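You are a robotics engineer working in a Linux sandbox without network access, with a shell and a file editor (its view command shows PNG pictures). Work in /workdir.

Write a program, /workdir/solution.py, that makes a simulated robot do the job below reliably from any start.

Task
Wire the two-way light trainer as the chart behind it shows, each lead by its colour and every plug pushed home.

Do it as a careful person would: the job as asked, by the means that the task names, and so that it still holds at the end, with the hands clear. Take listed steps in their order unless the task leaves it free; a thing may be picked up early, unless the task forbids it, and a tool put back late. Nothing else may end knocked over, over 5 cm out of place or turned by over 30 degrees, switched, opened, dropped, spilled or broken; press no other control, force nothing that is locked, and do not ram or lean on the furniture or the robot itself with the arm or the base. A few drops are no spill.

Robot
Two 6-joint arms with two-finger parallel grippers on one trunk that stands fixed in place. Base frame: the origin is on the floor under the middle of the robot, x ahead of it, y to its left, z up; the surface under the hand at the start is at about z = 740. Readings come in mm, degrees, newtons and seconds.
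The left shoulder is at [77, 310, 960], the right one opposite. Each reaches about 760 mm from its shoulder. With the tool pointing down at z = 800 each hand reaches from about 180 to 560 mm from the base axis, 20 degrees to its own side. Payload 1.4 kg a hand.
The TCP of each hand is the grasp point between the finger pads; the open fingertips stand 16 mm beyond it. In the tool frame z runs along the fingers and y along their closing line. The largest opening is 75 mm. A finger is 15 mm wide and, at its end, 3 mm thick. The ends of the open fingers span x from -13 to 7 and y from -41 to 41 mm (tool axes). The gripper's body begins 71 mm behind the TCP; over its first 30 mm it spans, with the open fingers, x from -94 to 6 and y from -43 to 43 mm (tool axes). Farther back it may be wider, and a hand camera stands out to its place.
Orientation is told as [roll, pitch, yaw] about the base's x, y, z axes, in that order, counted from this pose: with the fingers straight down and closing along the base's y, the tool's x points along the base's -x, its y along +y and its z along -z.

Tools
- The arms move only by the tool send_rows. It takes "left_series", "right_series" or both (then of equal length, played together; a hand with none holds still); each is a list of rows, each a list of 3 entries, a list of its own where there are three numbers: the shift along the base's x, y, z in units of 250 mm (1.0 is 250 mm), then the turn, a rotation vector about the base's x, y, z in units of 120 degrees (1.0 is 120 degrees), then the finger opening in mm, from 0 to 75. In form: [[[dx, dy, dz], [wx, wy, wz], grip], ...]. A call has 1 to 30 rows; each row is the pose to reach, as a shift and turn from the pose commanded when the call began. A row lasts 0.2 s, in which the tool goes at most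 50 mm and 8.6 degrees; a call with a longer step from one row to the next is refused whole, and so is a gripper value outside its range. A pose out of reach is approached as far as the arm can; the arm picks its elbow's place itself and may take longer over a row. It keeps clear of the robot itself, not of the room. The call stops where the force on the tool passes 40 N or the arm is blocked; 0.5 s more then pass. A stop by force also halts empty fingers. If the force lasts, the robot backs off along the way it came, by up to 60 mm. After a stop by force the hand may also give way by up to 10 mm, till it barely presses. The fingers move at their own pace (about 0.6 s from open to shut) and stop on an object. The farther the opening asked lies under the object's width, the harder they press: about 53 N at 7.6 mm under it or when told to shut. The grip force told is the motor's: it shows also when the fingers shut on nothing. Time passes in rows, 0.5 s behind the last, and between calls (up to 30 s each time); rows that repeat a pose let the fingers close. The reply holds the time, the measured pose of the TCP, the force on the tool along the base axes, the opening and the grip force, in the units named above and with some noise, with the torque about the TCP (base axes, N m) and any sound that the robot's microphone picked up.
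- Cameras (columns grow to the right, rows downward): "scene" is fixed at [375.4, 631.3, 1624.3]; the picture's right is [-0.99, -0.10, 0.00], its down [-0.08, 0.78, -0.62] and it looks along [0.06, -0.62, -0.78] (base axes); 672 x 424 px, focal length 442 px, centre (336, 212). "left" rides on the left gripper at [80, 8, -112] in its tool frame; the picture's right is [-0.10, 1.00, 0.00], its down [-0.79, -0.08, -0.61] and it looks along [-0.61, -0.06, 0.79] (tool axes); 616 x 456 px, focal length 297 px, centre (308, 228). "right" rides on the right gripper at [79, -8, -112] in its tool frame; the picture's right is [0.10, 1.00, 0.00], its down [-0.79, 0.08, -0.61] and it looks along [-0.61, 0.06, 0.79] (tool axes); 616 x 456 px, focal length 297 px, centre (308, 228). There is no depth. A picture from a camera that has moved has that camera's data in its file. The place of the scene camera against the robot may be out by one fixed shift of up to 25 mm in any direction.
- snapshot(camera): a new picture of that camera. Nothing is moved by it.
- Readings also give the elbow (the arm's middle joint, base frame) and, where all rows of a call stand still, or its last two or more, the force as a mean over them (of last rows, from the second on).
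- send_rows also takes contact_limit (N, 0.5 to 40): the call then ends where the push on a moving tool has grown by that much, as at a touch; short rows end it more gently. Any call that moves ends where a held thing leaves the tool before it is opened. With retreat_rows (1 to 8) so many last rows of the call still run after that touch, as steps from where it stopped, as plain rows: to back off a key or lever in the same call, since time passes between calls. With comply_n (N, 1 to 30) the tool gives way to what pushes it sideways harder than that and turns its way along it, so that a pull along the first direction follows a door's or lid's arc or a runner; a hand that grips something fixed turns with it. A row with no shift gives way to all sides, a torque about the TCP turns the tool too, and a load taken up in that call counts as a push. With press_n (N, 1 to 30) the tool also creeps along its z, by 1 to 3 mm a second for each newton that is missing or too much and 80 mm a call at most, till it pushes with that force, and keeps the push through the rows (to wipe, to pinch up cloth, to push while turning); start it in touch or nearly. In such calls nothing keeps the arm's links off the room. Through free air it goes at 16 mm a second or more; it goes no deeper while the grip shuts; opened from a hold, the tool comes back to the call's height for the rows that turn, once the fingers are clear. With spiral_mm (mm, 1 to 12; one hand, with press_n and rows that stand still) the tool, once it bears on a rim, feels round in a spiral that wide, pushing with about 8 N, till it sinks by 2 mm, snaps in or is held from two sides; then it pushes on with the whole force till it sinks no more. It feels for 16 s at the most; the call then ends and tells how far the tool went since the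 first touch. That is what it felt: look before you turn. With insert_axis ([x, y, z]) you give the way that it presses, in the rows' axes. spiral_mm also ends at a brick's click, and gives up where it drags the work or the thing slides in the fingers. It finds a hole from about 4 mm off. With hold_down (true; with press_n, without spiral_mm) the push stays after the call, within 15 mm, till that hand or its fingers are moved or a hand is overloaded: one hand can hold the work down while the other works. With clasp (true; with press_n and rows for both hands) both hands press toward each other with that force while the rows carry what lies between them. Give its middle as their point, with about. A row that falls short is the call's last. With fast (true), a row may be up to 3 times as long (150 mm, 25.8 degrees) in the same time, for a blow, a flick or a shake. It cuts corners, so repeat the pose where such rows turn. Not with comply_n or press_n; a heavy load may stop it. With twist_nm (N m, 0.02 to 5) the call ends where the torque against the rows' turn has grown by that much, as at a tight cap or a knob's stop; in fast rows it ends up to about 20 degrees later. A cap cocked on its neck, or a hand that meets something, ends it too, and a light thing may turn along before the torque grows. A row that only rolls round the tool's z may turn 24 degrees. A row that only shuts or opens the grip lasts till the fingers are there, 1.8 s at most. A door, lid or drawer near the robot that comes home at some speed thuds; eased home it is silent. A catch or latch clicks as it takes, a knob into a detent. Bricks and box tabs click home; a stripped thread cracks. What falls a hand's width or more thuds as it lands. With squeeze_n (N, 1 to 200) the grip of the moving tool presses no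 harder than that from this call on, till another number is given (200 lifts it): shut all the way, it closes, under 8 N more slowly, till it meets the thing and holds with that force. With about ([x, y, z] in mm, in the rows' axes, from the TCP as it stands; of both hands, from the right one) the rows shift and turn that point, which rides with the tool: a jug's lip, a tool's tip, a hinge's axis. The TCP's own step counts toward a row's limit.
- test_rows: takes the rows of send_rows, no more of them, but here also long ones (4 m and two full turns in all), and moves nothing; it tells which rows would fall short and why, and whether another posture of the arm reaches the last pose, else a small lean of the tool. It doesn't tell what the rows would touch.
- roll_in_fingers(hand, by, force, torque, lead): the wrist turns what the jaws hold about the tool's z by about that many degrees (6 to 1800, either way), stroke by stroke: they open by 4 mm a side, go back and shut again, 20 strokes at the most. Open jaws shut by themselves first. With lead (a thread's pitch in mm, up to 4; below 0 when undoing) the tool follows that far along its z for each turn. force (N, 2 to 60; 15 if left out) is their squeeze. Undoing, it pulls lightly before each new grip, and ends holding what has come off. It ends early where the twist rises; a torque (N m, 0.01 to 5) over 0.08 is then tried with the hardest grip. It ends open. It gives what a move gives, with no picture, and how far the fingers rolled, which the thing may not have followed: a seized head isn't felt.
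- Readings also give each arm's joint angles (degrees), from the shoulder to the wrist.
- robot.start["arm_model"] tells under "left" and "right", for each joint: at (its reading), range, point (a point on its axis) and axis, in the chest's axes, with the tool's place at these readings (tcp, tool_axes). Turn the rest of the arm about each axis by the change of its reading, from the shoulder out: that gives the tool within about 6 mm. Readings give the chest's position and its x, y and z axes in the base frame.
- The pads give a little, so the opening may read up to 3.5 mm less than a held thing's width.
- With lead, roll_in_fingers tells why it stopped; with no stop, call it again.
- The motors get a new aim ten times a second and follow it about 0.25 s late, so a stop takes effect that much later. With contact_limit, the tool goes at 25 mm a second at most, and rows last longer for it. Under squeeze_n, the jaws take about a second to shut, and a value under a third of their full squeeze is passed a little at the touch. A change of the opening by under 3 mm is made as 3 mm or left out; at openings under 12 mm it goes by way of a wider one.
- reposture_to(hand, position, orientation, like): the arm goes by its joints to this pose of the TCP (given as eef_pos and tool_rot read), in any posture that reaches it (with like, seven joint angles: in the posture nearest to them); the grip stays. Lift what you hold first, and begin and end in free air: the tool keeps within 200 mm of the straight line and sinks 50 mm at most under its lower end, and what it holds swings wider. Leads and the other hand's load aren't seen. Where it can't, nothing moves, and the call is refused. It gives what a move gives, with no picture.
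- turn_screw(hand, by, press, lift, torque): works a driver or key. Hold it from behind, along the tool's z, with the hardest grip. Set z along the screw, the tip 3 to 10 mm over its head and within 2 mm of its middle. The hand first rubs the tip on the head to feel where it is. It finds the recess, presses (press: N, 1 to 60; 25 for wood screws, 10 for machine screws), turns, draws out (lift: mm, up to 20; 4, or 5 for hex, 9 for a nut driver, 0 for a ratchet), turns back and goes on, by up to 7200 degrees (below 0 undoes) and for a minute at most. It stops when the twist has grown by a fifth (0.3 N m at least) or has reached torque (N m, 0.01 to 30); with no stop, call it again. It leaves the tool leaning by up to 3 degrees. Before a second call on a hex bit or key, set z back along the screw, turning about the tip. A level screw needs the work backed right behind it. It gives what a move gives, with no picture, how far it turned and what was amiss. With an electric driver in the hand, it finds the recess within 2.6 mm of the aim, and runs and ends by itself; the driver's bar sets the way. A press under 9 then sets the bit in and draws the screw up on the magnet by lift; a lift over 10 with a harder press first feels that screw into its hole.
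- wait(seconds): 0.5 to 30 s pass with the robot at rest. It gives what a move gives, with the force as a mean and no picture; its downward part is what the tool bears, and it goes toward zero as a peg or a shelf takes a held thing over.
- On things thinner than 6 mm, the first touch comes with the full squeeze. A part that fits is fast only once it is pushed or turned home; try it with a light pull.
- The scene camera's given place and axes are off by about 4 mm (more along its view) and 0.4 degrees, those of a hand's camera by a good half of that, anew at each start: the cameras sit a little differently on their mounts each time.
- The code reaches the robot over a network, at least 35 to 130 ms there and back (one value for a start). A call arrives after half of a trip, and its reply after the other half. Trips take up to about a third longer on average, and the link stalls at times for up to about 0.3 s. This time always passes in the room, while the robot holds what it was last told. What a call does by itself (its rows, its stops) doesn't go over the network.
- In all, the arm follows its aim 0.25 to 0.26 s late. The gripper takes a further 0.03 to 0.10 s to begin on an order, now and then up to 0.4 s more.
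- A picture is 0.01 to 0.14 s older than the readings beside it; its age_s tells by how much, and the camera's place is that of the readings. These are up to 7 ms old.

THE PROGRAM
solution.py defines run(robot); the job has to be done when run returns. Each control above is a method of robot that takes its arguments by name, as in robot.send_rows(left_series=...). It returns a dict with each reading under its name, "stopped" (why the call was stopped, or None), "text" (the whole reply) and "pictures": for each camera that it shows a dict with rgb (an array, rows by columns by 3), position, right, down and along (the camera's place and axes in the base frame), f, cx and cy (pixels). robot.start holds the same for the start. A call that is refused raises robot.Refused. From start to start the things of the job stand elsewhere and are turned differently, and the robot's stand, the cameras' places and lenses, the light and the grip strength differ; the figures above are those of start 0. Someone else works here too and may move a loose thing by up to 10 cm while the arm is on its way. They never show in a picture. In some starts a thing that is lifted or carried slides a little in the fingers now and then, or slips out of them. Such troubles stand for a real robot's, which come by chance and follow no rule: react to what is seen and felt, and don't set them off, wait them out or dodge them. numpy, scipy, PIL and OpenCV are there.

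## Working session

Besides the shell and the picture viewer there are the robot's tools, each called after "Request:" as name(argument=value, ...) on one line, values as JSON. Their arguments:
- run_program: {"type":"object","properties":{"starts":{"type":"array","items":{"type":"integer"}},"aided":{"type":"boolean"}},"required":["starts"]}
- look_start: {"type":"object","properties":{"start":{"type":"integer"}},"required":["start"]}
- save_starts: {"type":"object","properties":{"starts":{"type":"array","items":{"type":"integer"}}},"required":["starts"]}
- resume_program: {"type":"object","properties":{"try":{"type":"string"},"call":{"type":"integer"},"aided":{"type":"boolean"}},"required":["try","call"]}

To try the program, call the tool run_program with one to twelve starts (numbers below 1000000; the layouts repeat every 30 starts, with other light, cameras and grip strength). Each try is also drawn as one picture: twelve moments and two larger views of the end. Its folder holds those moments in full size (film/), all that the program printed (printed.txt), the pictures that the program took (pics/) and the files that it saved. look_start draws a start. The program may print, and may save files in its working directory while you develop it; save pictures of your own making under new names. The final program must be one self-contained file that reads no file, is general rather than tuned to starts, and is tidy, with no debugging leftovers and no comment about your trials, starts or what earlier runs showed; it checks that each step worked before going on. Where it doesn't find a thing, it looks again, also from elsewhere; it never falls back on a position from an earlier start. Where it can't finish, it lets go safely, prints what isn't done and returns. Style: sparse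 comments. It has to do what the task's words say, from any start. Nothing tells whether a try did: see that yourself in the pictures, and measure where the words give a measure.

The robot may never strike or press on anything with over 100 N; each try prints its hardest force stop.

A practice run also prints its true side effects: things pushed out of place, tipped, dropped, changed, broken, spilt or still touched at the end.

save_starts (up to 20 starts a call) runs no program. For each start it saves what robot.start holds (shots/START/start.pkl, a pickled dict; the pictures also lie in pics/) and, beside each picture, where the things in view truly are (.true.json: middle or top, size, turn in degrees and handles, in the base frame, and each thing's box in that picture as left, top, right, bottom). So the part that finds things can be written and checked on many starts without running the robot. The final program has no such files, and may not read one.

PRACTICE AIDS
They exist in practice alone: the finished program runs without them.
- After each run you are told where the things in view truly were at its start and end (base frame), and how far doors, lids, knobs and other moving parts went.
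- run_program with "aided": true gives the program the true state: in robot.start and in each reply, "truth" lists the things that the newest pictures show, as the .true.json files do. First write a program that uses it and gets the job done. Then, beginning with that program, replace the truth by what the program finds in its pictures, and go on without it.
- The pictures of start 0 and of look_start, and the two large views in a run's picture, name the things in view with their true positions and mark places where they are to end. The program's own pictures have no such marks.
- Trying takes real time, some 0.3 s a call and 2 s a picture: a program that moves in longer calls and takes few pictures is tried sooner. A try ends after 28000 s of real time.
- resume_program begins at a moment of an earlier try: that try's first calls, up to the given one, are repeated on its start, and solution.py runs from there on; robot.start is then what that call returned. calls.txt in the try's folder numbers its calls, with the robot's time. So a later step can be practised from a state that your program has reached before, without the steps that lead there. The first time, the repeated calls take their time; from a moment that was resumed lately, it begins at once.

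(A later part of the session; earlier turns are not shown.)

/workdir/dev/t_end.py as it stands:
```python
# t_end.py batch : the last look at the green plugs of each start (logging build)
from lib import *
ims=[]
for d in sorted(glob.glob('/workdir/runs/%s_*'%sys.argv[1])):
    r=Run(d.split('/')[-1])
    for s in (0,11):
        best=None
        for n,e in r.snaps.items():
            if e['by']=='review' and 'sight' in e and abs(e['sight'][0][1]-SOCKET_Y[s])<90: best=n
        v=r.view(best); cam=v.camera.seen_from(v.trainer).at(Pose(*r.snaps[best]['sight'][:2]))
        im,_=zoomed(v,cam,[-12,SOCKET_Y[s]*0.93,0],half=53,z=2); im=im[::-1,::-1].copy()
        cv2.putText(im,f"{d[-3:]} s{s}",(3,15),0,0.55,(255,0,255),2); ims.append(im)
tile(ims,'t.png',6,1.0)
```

```bash
cd /workdir/dev && cp /workdir/solution.py old/b47_debug.py 2>/dev/null; python3 t_end.py 047; python3 strip.py; wc /workdir/solution.py; python3 -m py_compile /workdir/solution.py && echo ok
```

```text
undefined set()
1947 lines; longest 141
 1947 12301 99777 /workdir/solution.py
ok
```

View /workdir/dev/t.png

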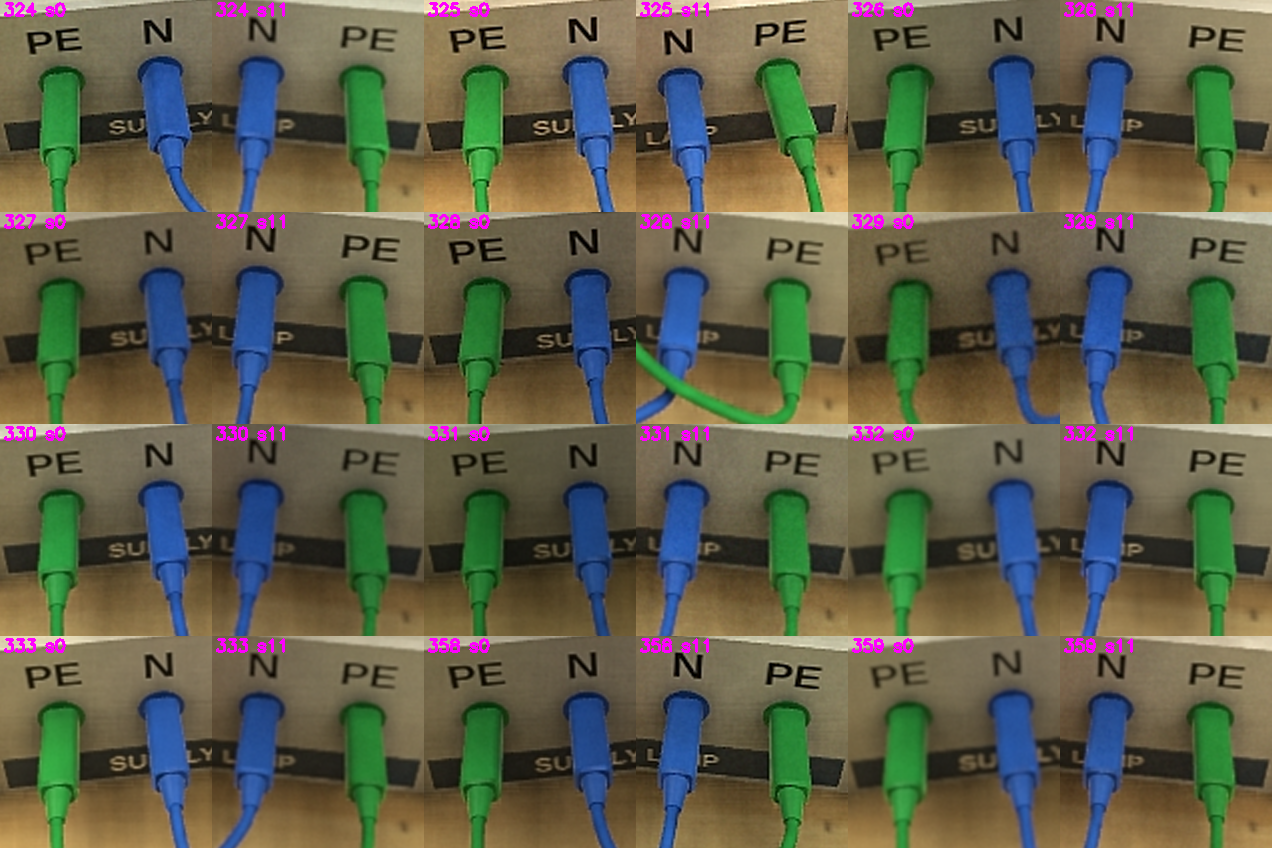

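```bash
cd /workdir && sed -n 1,520p solution.py
```

```text
"""Wire the two-way light trainer: find each plug, pick it up and push it into its socket."""
import collections
import contextlib
import itertools

import cv2
import numpy as np
from scipy.ndimage import uniform_filter1d
from scipy.optimize import least_squares, minimize

TABLE = 740.0
SIDES = ('left', 'right')

# Trainer frame: origin in the middle of the socket row, x into the panel, y left, z up.
SOCKET_HEIGHT = 40.0
GROUP = 126.0
SOCKET_Y = [-((i // 3 - 1.5) * GROUP + (i % 3 - 1) * 36.0) for i in range(12)]
SOCKET_LABELS = 'PE N L COM 1 2 1 2 COM L N PE'.split()
CHART = {'green': (0, 11), 'blue': (1, 10), 'brown': (2, 3),
         'black': (4, 6), 'grey': (5, 7), 'orange': (8, 9)}
LONG, SHORT = ('green', 'blue'), ('brown', 'black', 'grey', 'orange')
CORD_LENGTH = {'green': 580.0, 'blue': 510.0, **dict.fromkeys(SHORT, 300.0)}
TABLE_EDGE = -182.0
YELLOW_LABEL = np.array([52.0, 189.0, 34.0])

# Plug frame: origin in the middle of the body, x along the pin.
BODY, HALF, PIN, TAIL = 15.0, 6.0, 31.0, 24.0
HOME, LATCH = 14.3, 12.6

DOWN = np.diag([-1.0, 1.0, -1.0])


def rot(degrees):
    return cv2.Rodrigues(np.radians(np.asarray(degrees, float)))[0]


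def rotvec(R):
    return np.degrees(cv2.Rodrigues(R)[0].ravel())


def about(axis, degrees):
    angle = np.radians(degrees)
    i, j = (axis + 1) % 3, (axis + 2) % 3
    R = np.zeros(np.shape(angle) + (3, 3))
    R[..., axis, axis] = 1
    R[..., i, i] = R[..., j, j] = np.cos(angle)
    R[..., j, i], R[..., i, j] = np.sin(angle), -np.sin(angle)
    return R


def rot_z(degrees):
    return about(2, degrees)


def wrap(degrees):
    return (degrees + 180.0) % 360.0 - 180.0


def heading(v):
    return np.degrees(np.arctan2(v[..., 1], v[..., 0]))


def direction(degrees):
    return rot_z(degrees)[..., 0]


def norm(v):
    return np.linalg.norm(v, axis=-1)


def ramp(x, zero, one):
    return np.clip((x - zero) / (one - zero), 0, 1)


def blur(image, sigma):
    return cv2.GaussianBlur(image, (0, 0), sigma)


def corners(xs, ys, zs):
    return np.array(list(itertools.product(xs, ys, zs)), float)


def hand_rotation(yaw, tilt=0.0, roll=0.0):
    """Fingers down, leaning forward by tilt and rolled about the forward direction."""
    return rot_z(yaw) @ about(0, roll) @ about(1, -tilt) @ DOWN


def hand_angles(R):
    """The yaw, tilt and roll of hand_rotation."""
    M = R @ DOWN
    return np.degrees([np.arctan2(-M[0, 1], M[1, 1]), np.arctan2(M[2, 0], M[2, 2]), np.arcsin(M[2, 1])])


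class Pose:
    """One rigid pose, or an array of them."""

    def __init__(self, p, R=np.eye(3)):
        self.p, self.R = np.array(p, float), R

    def __matmul__(self, other):
        return Pose((self.R @ other.p[..., None])[..., 0] + self.p, self.R @ other.R)

    def __call__(self, points):
        return np.asarray(points) @ self.R.swapaxes(-1, -2) + (self.p if self.p.ndim == 1 else self.p[..., None, :])

    def __getitem__(self, index):
        return Pose(self.p[index], self.R[index])

    def inv(self):
        back = self.R.swapaxes(-1, -2)
        return Pose(-(back @ self.p[..., None])[..., 0], back)

    def moved(self, shift):
        return Pose(self.p + shift, self.R)

    @property
    def yaw(self):
        return heading(self.R[..., 0])


class Camera:
    """A pinhole camera; its pose is given in the frame of the points it projects."""

    def __init__(self, pose, f, centre):
        self.pose, self.f, self.centre = pose, f, np.array(centre, float)

    def at(self, pose):
        return Camera(pose, self.f, self.centre)

    def seen_from(self, frame):
        return self.at(frame.inv() @ self.pose)

    def project(self, points):
        q = (points - self.pose.p) @ self.pose.R
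        return q[..., :2] / np.maximum(q[..., 2:], 5.0) * self.f + self.centre

    def ray(self, pixels):
        d = (np.asarray(pixels, float) - self.centre) / self.f
        return np.concatenate([d, np.ones_like(d[..., :1])], -1) @ self.pose.R.T

    def on_level(self, pixels, z):
        d = self.ray(pixels)
        return self.pose.p + d * (z - self.pose.p[2]) / np.minimum(d[..., 2:], -1e-3)

    def sample(self, images, points):
        uv = self.project(points).astype(np.float32)
        return [cv2.remap(im, uv[..., 0], uv[..., 1], cv2.INTER_LINEAR) for im in images]

    def silhouette(self, solids, shape, grow=0):
        mask = np.zeros(shape[:2], np.uint8)
        for solid in solids:
            if ((solid - self.pose.p) @ self.pose.R[:, 2]).max() > 5:
                hull = cv2.convexHull(self.project(solid).round().astype(np.int32))
                cv2.fillConvexPoly(mask, hull, 1)
        return cv2.dilate(mask, np.ones((2 * grow + 1,) * 2, np.uint8)).astype(np.float32)


def stated_camera(picture):
    axes = np.array([picture['right'], picture['down'], picture['along']], float).T
    u, _, vt = np.linalg.svd(axes)
    return Camera(Pose(picture['position'], u @ vt), picture['f'],
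                  (picture['cx'] - 0.5, picture['cy'] - 0.5))


FINGER = np.array([[8, 0, 16], [8, 3, 16], [-4, 0, 16], [-4, 3, 16], [8, 7, -8], [-20, 0, -8],
                   [-20, 7, -8], [8, 27, -52], [8, 26, -66], [8, 0, -66], [-52, 0, -52],
                   [-52, 27, -52], [-94, 27, -66], [-94, 0, -66]], float)
FINGER_APEX = np.array([8.5, 1.2, 12.5])
JOINTS = [0, 1, 3, 4, 5, 6]
STICTION = np.array([0.45, 0.9, 0.9, 0.65, 0.55, 0.55])
STIFFNESS = np.array([80.0, 80.0, 80.0, 12.0, 11.0, 11.0])
# The corner of the robot's stand, with room for the hand's camera.
STAND = np.array([192.0, 446.0, 872.0])
DETOURS = corners((0, 12, -12, 30, -30, 60, -60, 90, -90), (0, -12, -25, 10),
                  (0, 10, -10, 22, -22, 40, -40, 65, -65, 100, -100, 150, -150, -220))


def fingertips(opening):
    return corners((8, -4), (-opening / 2 - 3, opening / 2 + 3), (16,))


def gripper_solids(opening):
    solids = [part * [1, s, 1] + [0, s * opening / 2, 0]
              for s in (1, -1) for part in (FINGER[:7], FINGER[4:])]
    return solids + [corners((8, -94), (-46, 46), (-64, -100))]


class Setback(Exception):
    """A step did not work and has to be begun again."""


class Lost(Setback):
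    """A thing was not found."""


class Arm:
    """Kinematics of one arm, with the errors between its readings and its true pose."""

    def __init__(self, start, side):
        model, chest = start['arm_model'][side], np.array(start['chest position'], float)
        self.side, self.sign = side, 1 if side == 'left' else -1
        self.q0 = np.array(model['at'], float)[JOINTS]
        # The elbow is kept bent and the wrist off the trunk.
        low, high = np.array(model['range'], float)[JOINTS].T
        self.low = np.maximum(low + 2, [-110, -25, 24, -90, 30, -180])
        self.high = np.minimum(high - 2, [110, 110, 160, 90, 150, 180])
        self.points = np.array(model['point'], float)[JOINTS] + chest
        axes = np.array(model['axis'], float)[JOINTS]
        self.axes = axes / np.linalg.norm(axes, axis=1)[:, None]
        self.tool0 = Pose(np.array(model['tcp']) + chest, rot(rotvec(np.array(model['tool_axes']).T)))
        self.base = self.points[0]
        self.measure_links()
        self.q = self.q0.copy()
        self.read(start)
        self.cmd, self.aim = self.q.copy(), self.fk(self.q)
        self.grip, self.load = 75.0, 0.0
        self.lens = stated_camera(start['pictures'][side])
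        self.stated_mount = self.fk(self.q).inv() @ self.lens.pose
        self.mount_shift = np.zeros(3)
        # Six joint offsets, sag of shoulder and elbow with reach, turn of the camera on its mount.
        self.errors = np.zeros(11)

    def measure_links(self):
        tool, _, points = self.chain(np.array([0.0, 0, 90, 90, 90, 0]))
        wrist = np.r_[points[5, :2], points[4, 2]]
        self.wrist, self.drop = tool.inv()(wrist), points[3, 2] - wrist[2]
        self.shoulder = (points[1] - self.base)[[2, 0]]
        self.links = np.diff(points[1:4, [2, 0]], axis=0)

    def read(self, reply):
        roll, pitch, yaw = reply[self.side + '_tool_rot']
        R = rot_z(yaw) @ about(1, pitch) @ about(0, roll) @ DOWN
        self.q = self.joints_of(Pose(reply[self.side + '_eef_pos'], R),
                                np.array(reply[self.side + '_joint angles'], float)[JOINTS])
        self.opening = reply[self.side + '_opening']
        self.force = np.array(reply[self.side + '_ft_force'], float)

    def allow_for_lag(self):
        """What the joints lag by, beyond their friction, is added to all further commands."""
        self.cmd = self.q + np.clip(self.cmd - self.q, -1.5 * STICTION, 1.5 * STICTION)
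        self.aim = self.fk(self.cmd)

    def joints_of(self, pose, near):
        q = self.ik(pose, near)
        return near if q is None else q

    def chain(self, q):
        R, t, axes, points = np.eye(3), np.zeros(3), [], []
        for axis, point, angle in zip(self.axes, self.points, q - self.q0):
            axes.append(R @ axis)
            points.append(R @ point + t)
            R = R @ rot(axis * angle)
            t = points[-1] - R @ point
        return Pose(t, R) @ self.tool0, np.array(axes), np.array(points)

    def fk(self, q):
        return self.chain(q)[0]

    def ik(self, pose, q):
        q = np.array(q, float)
        for _ in range(25):
            tool, axes, points = self.chain(q)
            J = np.vstack([np.radians(np.cross(axes, tool.p - points)).T, axes.T])
            error = np.r_[pose.p - tool.p, rotvec(pose.R @ tool.R.T)]
            if np.abs(error).max() < 0.005:
                return q
            step = np.linalg.solve(J.T @ J + 1e-4 * np.eye(6), J.T @ error)
            q += step * min(1.0, 25.0 / np.abs(step).max())
        return None

    def joint_error(self, q, errors=None):
        e = self.errors if errors is None else errors
        return e[:6] + np.array([0, e[6], e[7], 0, 0, 0]) * (q[..., 1:2] - 30.0) / 30.0

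    def tool(self, q=None, errors=None):
        q = self.q if q is None else q
        return self.fk(q + self.joint_error(q, errors))

    def mount(self, errors=None):
        e = self.errors if errors is None else errors
        # Turned about the fingertips, whose place in the picture is known.
        turn, pivot = rot(e[8:]), FINGER_APEX * [1, 0, 1]
        return Pose(pivot - turn @ pivot, turn) @ self.stated_mount.moved(self.mount_shift)

    def posture(self, pose):
        """Joint readings, in closed form, that put the true tool at each pose."""
        wrist = pose.p + pose.R @ self.wrist - self.base
        azimuth = heading(wrist)
        M = rot_z(-azimuth) @ pose.R @ DOWN
        pitch = np.arctan2(M[..., 0, 2], M[..., 2, 2])
        span = np.stack([wrist[..., 2] + self.drop * np.cos(pitch),
                         norm(wrist[..., :2]) + self.drop * np.sin(pitch)], -1) - self.shoulder
        (a, b), (upper, fore) = norm(self.links), heading(self.links)
        bend = np.arccos(np.clip((norm(span) ** 2 - a * a - b * b) / (2 * a * b), -1, 1))
        q1 = heading(span) - np.degrees(np.arctan2(b * np.sin(bend), a + b * np.cos(bend))) - upper
        q2 = 90 + np.degrees(bend) - (fore - upper)
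        q = np.stack([-self.sign * azimuth, q1, q2, 180 + np.degrees(pitch) - q1 - q2,
                      90 - self.sign * np.degrees(np.arcsin(np.clip(M[..., 1, 2], -1, 1))),
                      self.sign * np.degrees(np.arctan2(M[..., 1, 0], M[..., 1, 1]))], -1)
        return q - self.joint_error(q)

    def leeway(self, pose, reserve=0.0):
        """Degrees left to the nearest joint limit, less a reserve, or half the mm left to the robot's own body."""
        q, points = self.posture(pose), pose([self.stated_mount.p, (0, 34, -40), (0, -34, -40)])
        stand = (np.abs(points) - STAND).max(-1).min(-1)
        shoulder = norm((points[..., 0, :] - self.base)[..., :2]) - 105
        return np.minimum(np.minimum(q - self.low, self.high - q).min(-1) - reserve, np.minimum(stand, shoulder) / 2)

    def solve(self, pose):
        q = self.posture(pose)
        if (q < self.low - [1, 1, 10, 1, 1, 1]).any() or (q > self.high + 1).any():
            raise Setback('a pose is out of reach')
        q = self.joints_of(pose, q + self.joint_error(q))
        return q - self.joint_error(q)

    def near(self, p, yaw, tilt=25.0, roll=0.0):
        """Joints for the reachable pose that is most like the one given."""
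        turn, lean, pull = DETOURS.T
        outward = rot_z(heading(p - self.base))[:, 0]
        poses = Pose(p + pull[:, None] * outward, hand_rotation(yaw + turn, tilt + lean, roll))
        cost = np.abs(DETOURS) @ [0.7, 1, 1] + 100 * np.maximum(0, 3 - self.leeway(poses))
        return np.clip(self.posture(poses[cost.argmin()]), self.low, self.high)

    def over(self, tool, height):
        return self.near(np.r_[tool.p[:2], height], *hand_angles(tool.R))

    def give(self, q, force, point, torque=np.zeros(3)):
        """How far the soft joints must be aimed beyond q to exert a force at a point of the tool."""
        tool, axes, points = self.chain(q + self.joint_error(q))
        return np.degrees((axes * (np.cross(tool(point) - points, force) / 1000 + torque)).sum(1) / STIFFNESS)


class View:
    """One picture of a hand camera."""

    def __init__(self, arm, picture):
        self.arm, self.rgb, self.opening = arm, np.asarray(picture['rgb']), arm.opening
        self.q = arm.joints_of(stated_camera(picture).pose @ arm.stated_mount.inv(), arm.q)
        self.in_hand = arm.lens.at(arm.mount())
        self.free = 1 - self.in_hand.silhouette(gripper_solids(self.opening), self.rgb.shape, 4)
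        self.measured = None

    @property
    def camera(self):
        return self.arm.lens.at(self.measured or self.arm.tool(self.q) @ self.arm.mount())


def fingertip_shift(arm, views):
    """How far the camera sits from its stated place, by the tips of the open fingers."""
    bright = np.max([v.rgb.max(-1) for v in views], 0).astype(np.float32)
    tips = np.array([FINGER_APEX * [1, s, 1] + [0, s * views[0].opening / 2, 0] for s in (-1, 1)])
    found = []
    for u, v in arm.lens.at(arm.stated_mount).project(tips):
        patch = cv2.resize(cv2.getRectSubPix(bright, (41, 51), (u, v + 5)), None, fx=4, fy=4,
                           interpolation=cv2.INTER_CUBIC)
        dark = patch < (np.percentile(patch, 4) + np.percentile(patch[:120], 60)) / 2
        _, labels, stats, _ = cv2.connectedComponentsWithStats(dark.astype(np.uint8))
        rows, cols = np.nonzero(labels == 1 + stats[1:, 4].argmax())
        band = cols[(rows > rows.min() + 8) & (rows < rows.min() + 24)]
        if not 3 < len(band) / 60 < 11:
            return None
        found.append([u - 20.4 + band.mean() / 4, v - 20.4 + rows.min() / 4])
    fit = least_squares(lambda d: (arm.lens.at(arm.stated_mount.moved(d)).project(tips) - found).ravel(),
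                        np.zeros(3))
    return fit.x + [0, 0.4 * arm.sign, 0] if np.abs(fit.fun).max() < 1.0 and norm(fit.x) < 12 else None


def arc(x, z, a, b, start, end):
    t = np.radians(np.linspace(start, end, 12))
    return list(zip(x + a * np.cos(t), z + b * np.sin(t)))


GLYPHS = {
    'N': [[(-3.8, 15.8), (-3.8, 26.2), (3.8, 15.8), (3.8, 26.2)]],
    'L': [[(-2.8, 26.2), (-2.8, 16), (4, 16)]],
    '1': [[(-2.8, 24.3), (0.4, 26.2), (0.4, 16)], [(-2.9, 16), (3.4, 16)]],
    '2': [arc(0, 23.5, 2.9, 2.8, 170, -35) + [(-3.1, 16.8), (-3.1, 16), (3.3, 16)]],
    'PE': [[(-8.2, 16), (-8.2, 25.5)] + arc(-4.4, 22.9, 2.7, 2.6, 90, -90) + [(-8.2, 20.3)],
           [(8.2, 25.5), (2.1, 25.5), (2.1, 16.2), (8.4, 16.2)], [(2.1, 21), (7.8, 21)]],
    'COM': [arc(-9.4, 21, 3.5, 3.7, 40, 320), arc(-0.6, 21, 3.5, 3.7, 0, 360),
            [(5.7, 17.2), (5.7, 24.8), (9, 17.2), (12.3, 24.8), (12.3, 17.2)]]}
PANEL_Y, PANEL_Z, CELL = 270, 42, 12


def draw_panel(k=8):
    image = np.full((2 * PANEL_Z * k, 2 * PANEL_Y * k), 160, np.uint8)

    def pixel(u, v):
        return int(round((u + PANEL_Y) * k - 0.5)), int(round((PANEL_Z - v) * k - 0.5))

    cv2.rectangle(image, pixel(-PANEL_Y, PANEL_Z), pixel(PANEL_Y, 34), 240, -1)
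    for i, text in enumerate((21, 39, 50, 14)):
        u = (i - 1.5) * GROUP
        cv2.rectangle(image, pixel(u - 60, -19), pixel(u + 60, -35), 50, -1)
        cv2.rectangle(image, pixel(u - text, -23), pixel(u + text, -31.2), 100, -1)
    for u in (-GROUP, 0, GROUP):
        cv2.rectangle(image, pixel(u - 0.5, 34), pixel(u + 0.5, -38), 50, -1)
    for y, label in zip(SOCKET_Y, SOCKET_LABELS):
        for radius, shade in ((8.4, 40), (4.8, 160), (2.7, 45)):
            cv2.circle(image, pixel(-y, 0), round(radius * k), shade, -1)
        for stroke in GLYPHS[label]:
            line = np.array([pixel(u - y, v) for u, v in stroke])
            cv2.polylines(image, [line], False, 35, int(k * (1.5 if label == 'COM' else 1.9)))
    return image.astype(np.float32)


def panel_grid(half_y, half_z, k=1):
    y, z = np.meshgrid(half_y - (np.arange(2 * half_y * k) + 0.5) / k,
                       half_z - (np.arange(2 * half_z * k) + 0.5) / k)
    return np.stack([0 * y, y, z], -1)


def masked_blur(image, mask, sigma):
    return blur(image * mask, sigma) / (blur(mask, sigma) + 1e-3)


def band_pass(image, mask):
    d = masked_blur(image, mask, 2.5) - masked_blur(image, mask, 9)
    return d / np.sqrt(blur(d * d * mask, 12) + 25) * mask


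class PanelLevel:
    """The drawn front panel at k pixels per mm, blurred by sigma mm."""

    def __init__(self, k, sigma, least):
        self.k, self.sigma, self.least, self.points = k, sigma, least, panel_grid(PANEL_Y, PANEL_Z, k)
        small = cv2.resize(draw_panel(), None, fx=k / 8, fy=k / 8, interpolation=cv2.INTER_AREA)
        self.image = blur(small, np.hypot(sigma, 0.45) * k)
        self.gradient = -k * np.stack(np.gradient(self.image)[::-1], -1)
        y, z = self.points[..., 1], self.points[..., 2]
        self.valid = ((np.abs(y) < 252) & (z > -37.5) & (z < 40)).astype(np.float32)

    def cells(self, a):
        n, (h, w) = CELL * self.k, a.shape[:2]
        return a.reshape(h // n, n, w // n, n, -1).transpose(0, 2, 1, 3, 4).reshape(h * w // n ** 2, n * n, -1)


class Panel:
    """Finds a camera's pose in the trainer frame by matching the printed front panel."""

    def __init__(self):
        self.levels = [PanelLevel(1, 2.5, 0.3), PanelLevel(1, 1.2, 0.5), PanelLevel(2, 0.5, 0.6)]
        self.bands = band_pass(self.levels[1].image, self.levels[1].valid)

    def slide(self, grey, free, camera, reach):
        image, mask = camera.sample([grey, free], panel_grid(PANEL_Y + reach[0], PANEL_Z + reach[1]))
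        match = cv2.matchTemplate(band_pass(image, (mask > 0.99).astype(np.float32)), self.bands, cv2.TM_CCORR)
        _, best, _, (col, row) = cv2.minMaxLoc(match)
        return best, camera.at(camera.pose.moved([0, col - reach[0], row - reach[1]]))

    def refine(self, grey, free, camera, schedule):
        """Returns the camera, the matched cells, their share of those in view, and the covariance."""
        prior, total = np.diag([20.0 ** -2] * 3 + [np.radians(3) ** -2] * 3), np.zeros(6)
        for level in (self.levels[i] for i in schedule):
            image, mask = camera.sample([grey, free], level.points)
            mask = (mask > 0.99).astype(np.float32)
            w = level.cells((blur(mask, level.sigma * level.k) > 0.9) * level.valid)
            count = w.sum(1, keepdims=True) + 1e-6
            seen, drawn, gradient = [
                (a - (a * w).sum(1, keepdims=True) / count) * w for a in
                map(level.cells, (masked_blur(image, mask, level.sigma * level.k), level.image, level.gradient))]
            dd, ss = (drawn ** 2).sum((1, 2)) + 1e-6, (seen ** 2).sum((1, 2)) + 1e-6
            match, gain = (seen * drawn).sum((1, 2)) / np.sqrt(dd * ss), np.sqrt(ss / dd)
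            usable = (count.ravel() > 0.4 * w.shape[1]) & (dd > 100 * count.ravel())
            if usable.sum() < 10:
                return camera, 0, 0.0, None
            relative = gain / np.median(gain[usable])
            weight = 6 * (usable & (match > level.least) & (relative > 0.35) & (relative < 2.5)) / (dd * (1.06 - match))
            gradient = gradient - drawn * (gradient * drawn).sum(1, keepdims=True) / dd[:, None, None]
            H = gradient.transpose(0, 2, 1) @ gradient * weight[:, None, None]
            b = (gradient * (drawn - seen / gain[:, None, None])).sum(1) * weight[:, None]
            ray = level.cells(level.points).mean(1) - camera.pose.p
            motion = np.concatenate([np.tile(np.eye(3), (len(ray), 1, 1)),
                                     np.cross(np.eye(3), ray[:, None]).transpose(0, 2, 1)], 2)
            J = motion[:, 1:] - ray[:, 1:, None] / ray[:, :1, None] * motion[:, :1]
            information = (J.transpose(0, 2, 1) @ H @ J).sum(0) + prior
            step = np.linalg.solve(information, np.einsum('cia,ci->a', J, b) - prior @ total)
            total += step
            camera = camera.at(Pose(camera.pose.p - step[:3], rot(-np.degrees(step[3:])) @ camera.pose.R))
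        matched = int((match[usable] > 0.75).sum())
        return camera, matched, matched / usable.sum(), np.linalg.inv(information)

    def locate(self, view, guesses, reach, hidden=()):
        grey = view.rgb[..., :2].min(-1).astype(np.float32)
        free = view.free * (1 - guesses[0].silhouette(hidden, grey.shape, 2))
        starts = sorted((self.slide(grey, free, g, reach) for g in guesses), key=lambda s: -s[0])[:8]
        rough = [self.refine(grey, free, camera, (0, 0, 0, 1, 1) * min(len(starts), 2)) for _, camera in starts]
        return self.refine(grey, free, max(rough, key=lambda r: r[1])[0], (1, 2, 2, 2))


class Calibration:
    """Fits the trainer's place and the arms' errors to sightings of the panel and touches of the table."""
    SPREAD = np.array([1.0, 0.7, 0.7, 2.5, 2.5, 2.5, 0.3, 0.3, 0.3, 0.3, 0.3])
    AHEAD = np.array([0.0, 0.0, 180.0])

    def __init__(self, arms):
        self.arms, self.records = arms, []
        self.place = np.array([0.0, 0.0, TABLE + SOCKET_HEIGHT, 0.0])

    @property
    def trainer(self):
        return Pose(self.place[:3], rot_z(self.place[3]))

    def count(self, arm):
        return sum(owner is arm for owner, _ in self.records)

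    def add_sighting(self, view, seen, covariance):
        arm, q, G = view.arm, view.q, np.diag([1.0] * 3 + [np.degrees(1)] * 3)
        G[:3, 3:] = np.cross(np.eye(3), seen.R @ self.AHEAD).T
        spread = 9 * G @ covariance @ G.T + np.diag([0.8 ** 2] * 3 + [0.25 ** 2] * 3)
        whiten = np.linalg.cholesky(np.linalg.inv(spread)).T

        def misfit(place, errors):
            camera = Pose(place[:3], rot_z(place[3])).inv() @ arm.tool(q, errors) @ arm.mount(errors)
            return whiten @ np.r_[seen(self.AHEAD) - camera(self.AHEAD), rotvec(seen.R @ camera.R.T)]

        self.add(arm, misfit)

    def add_touch(self, arm):
        q, tips = arm.q, fingertips(arm.opening)
```

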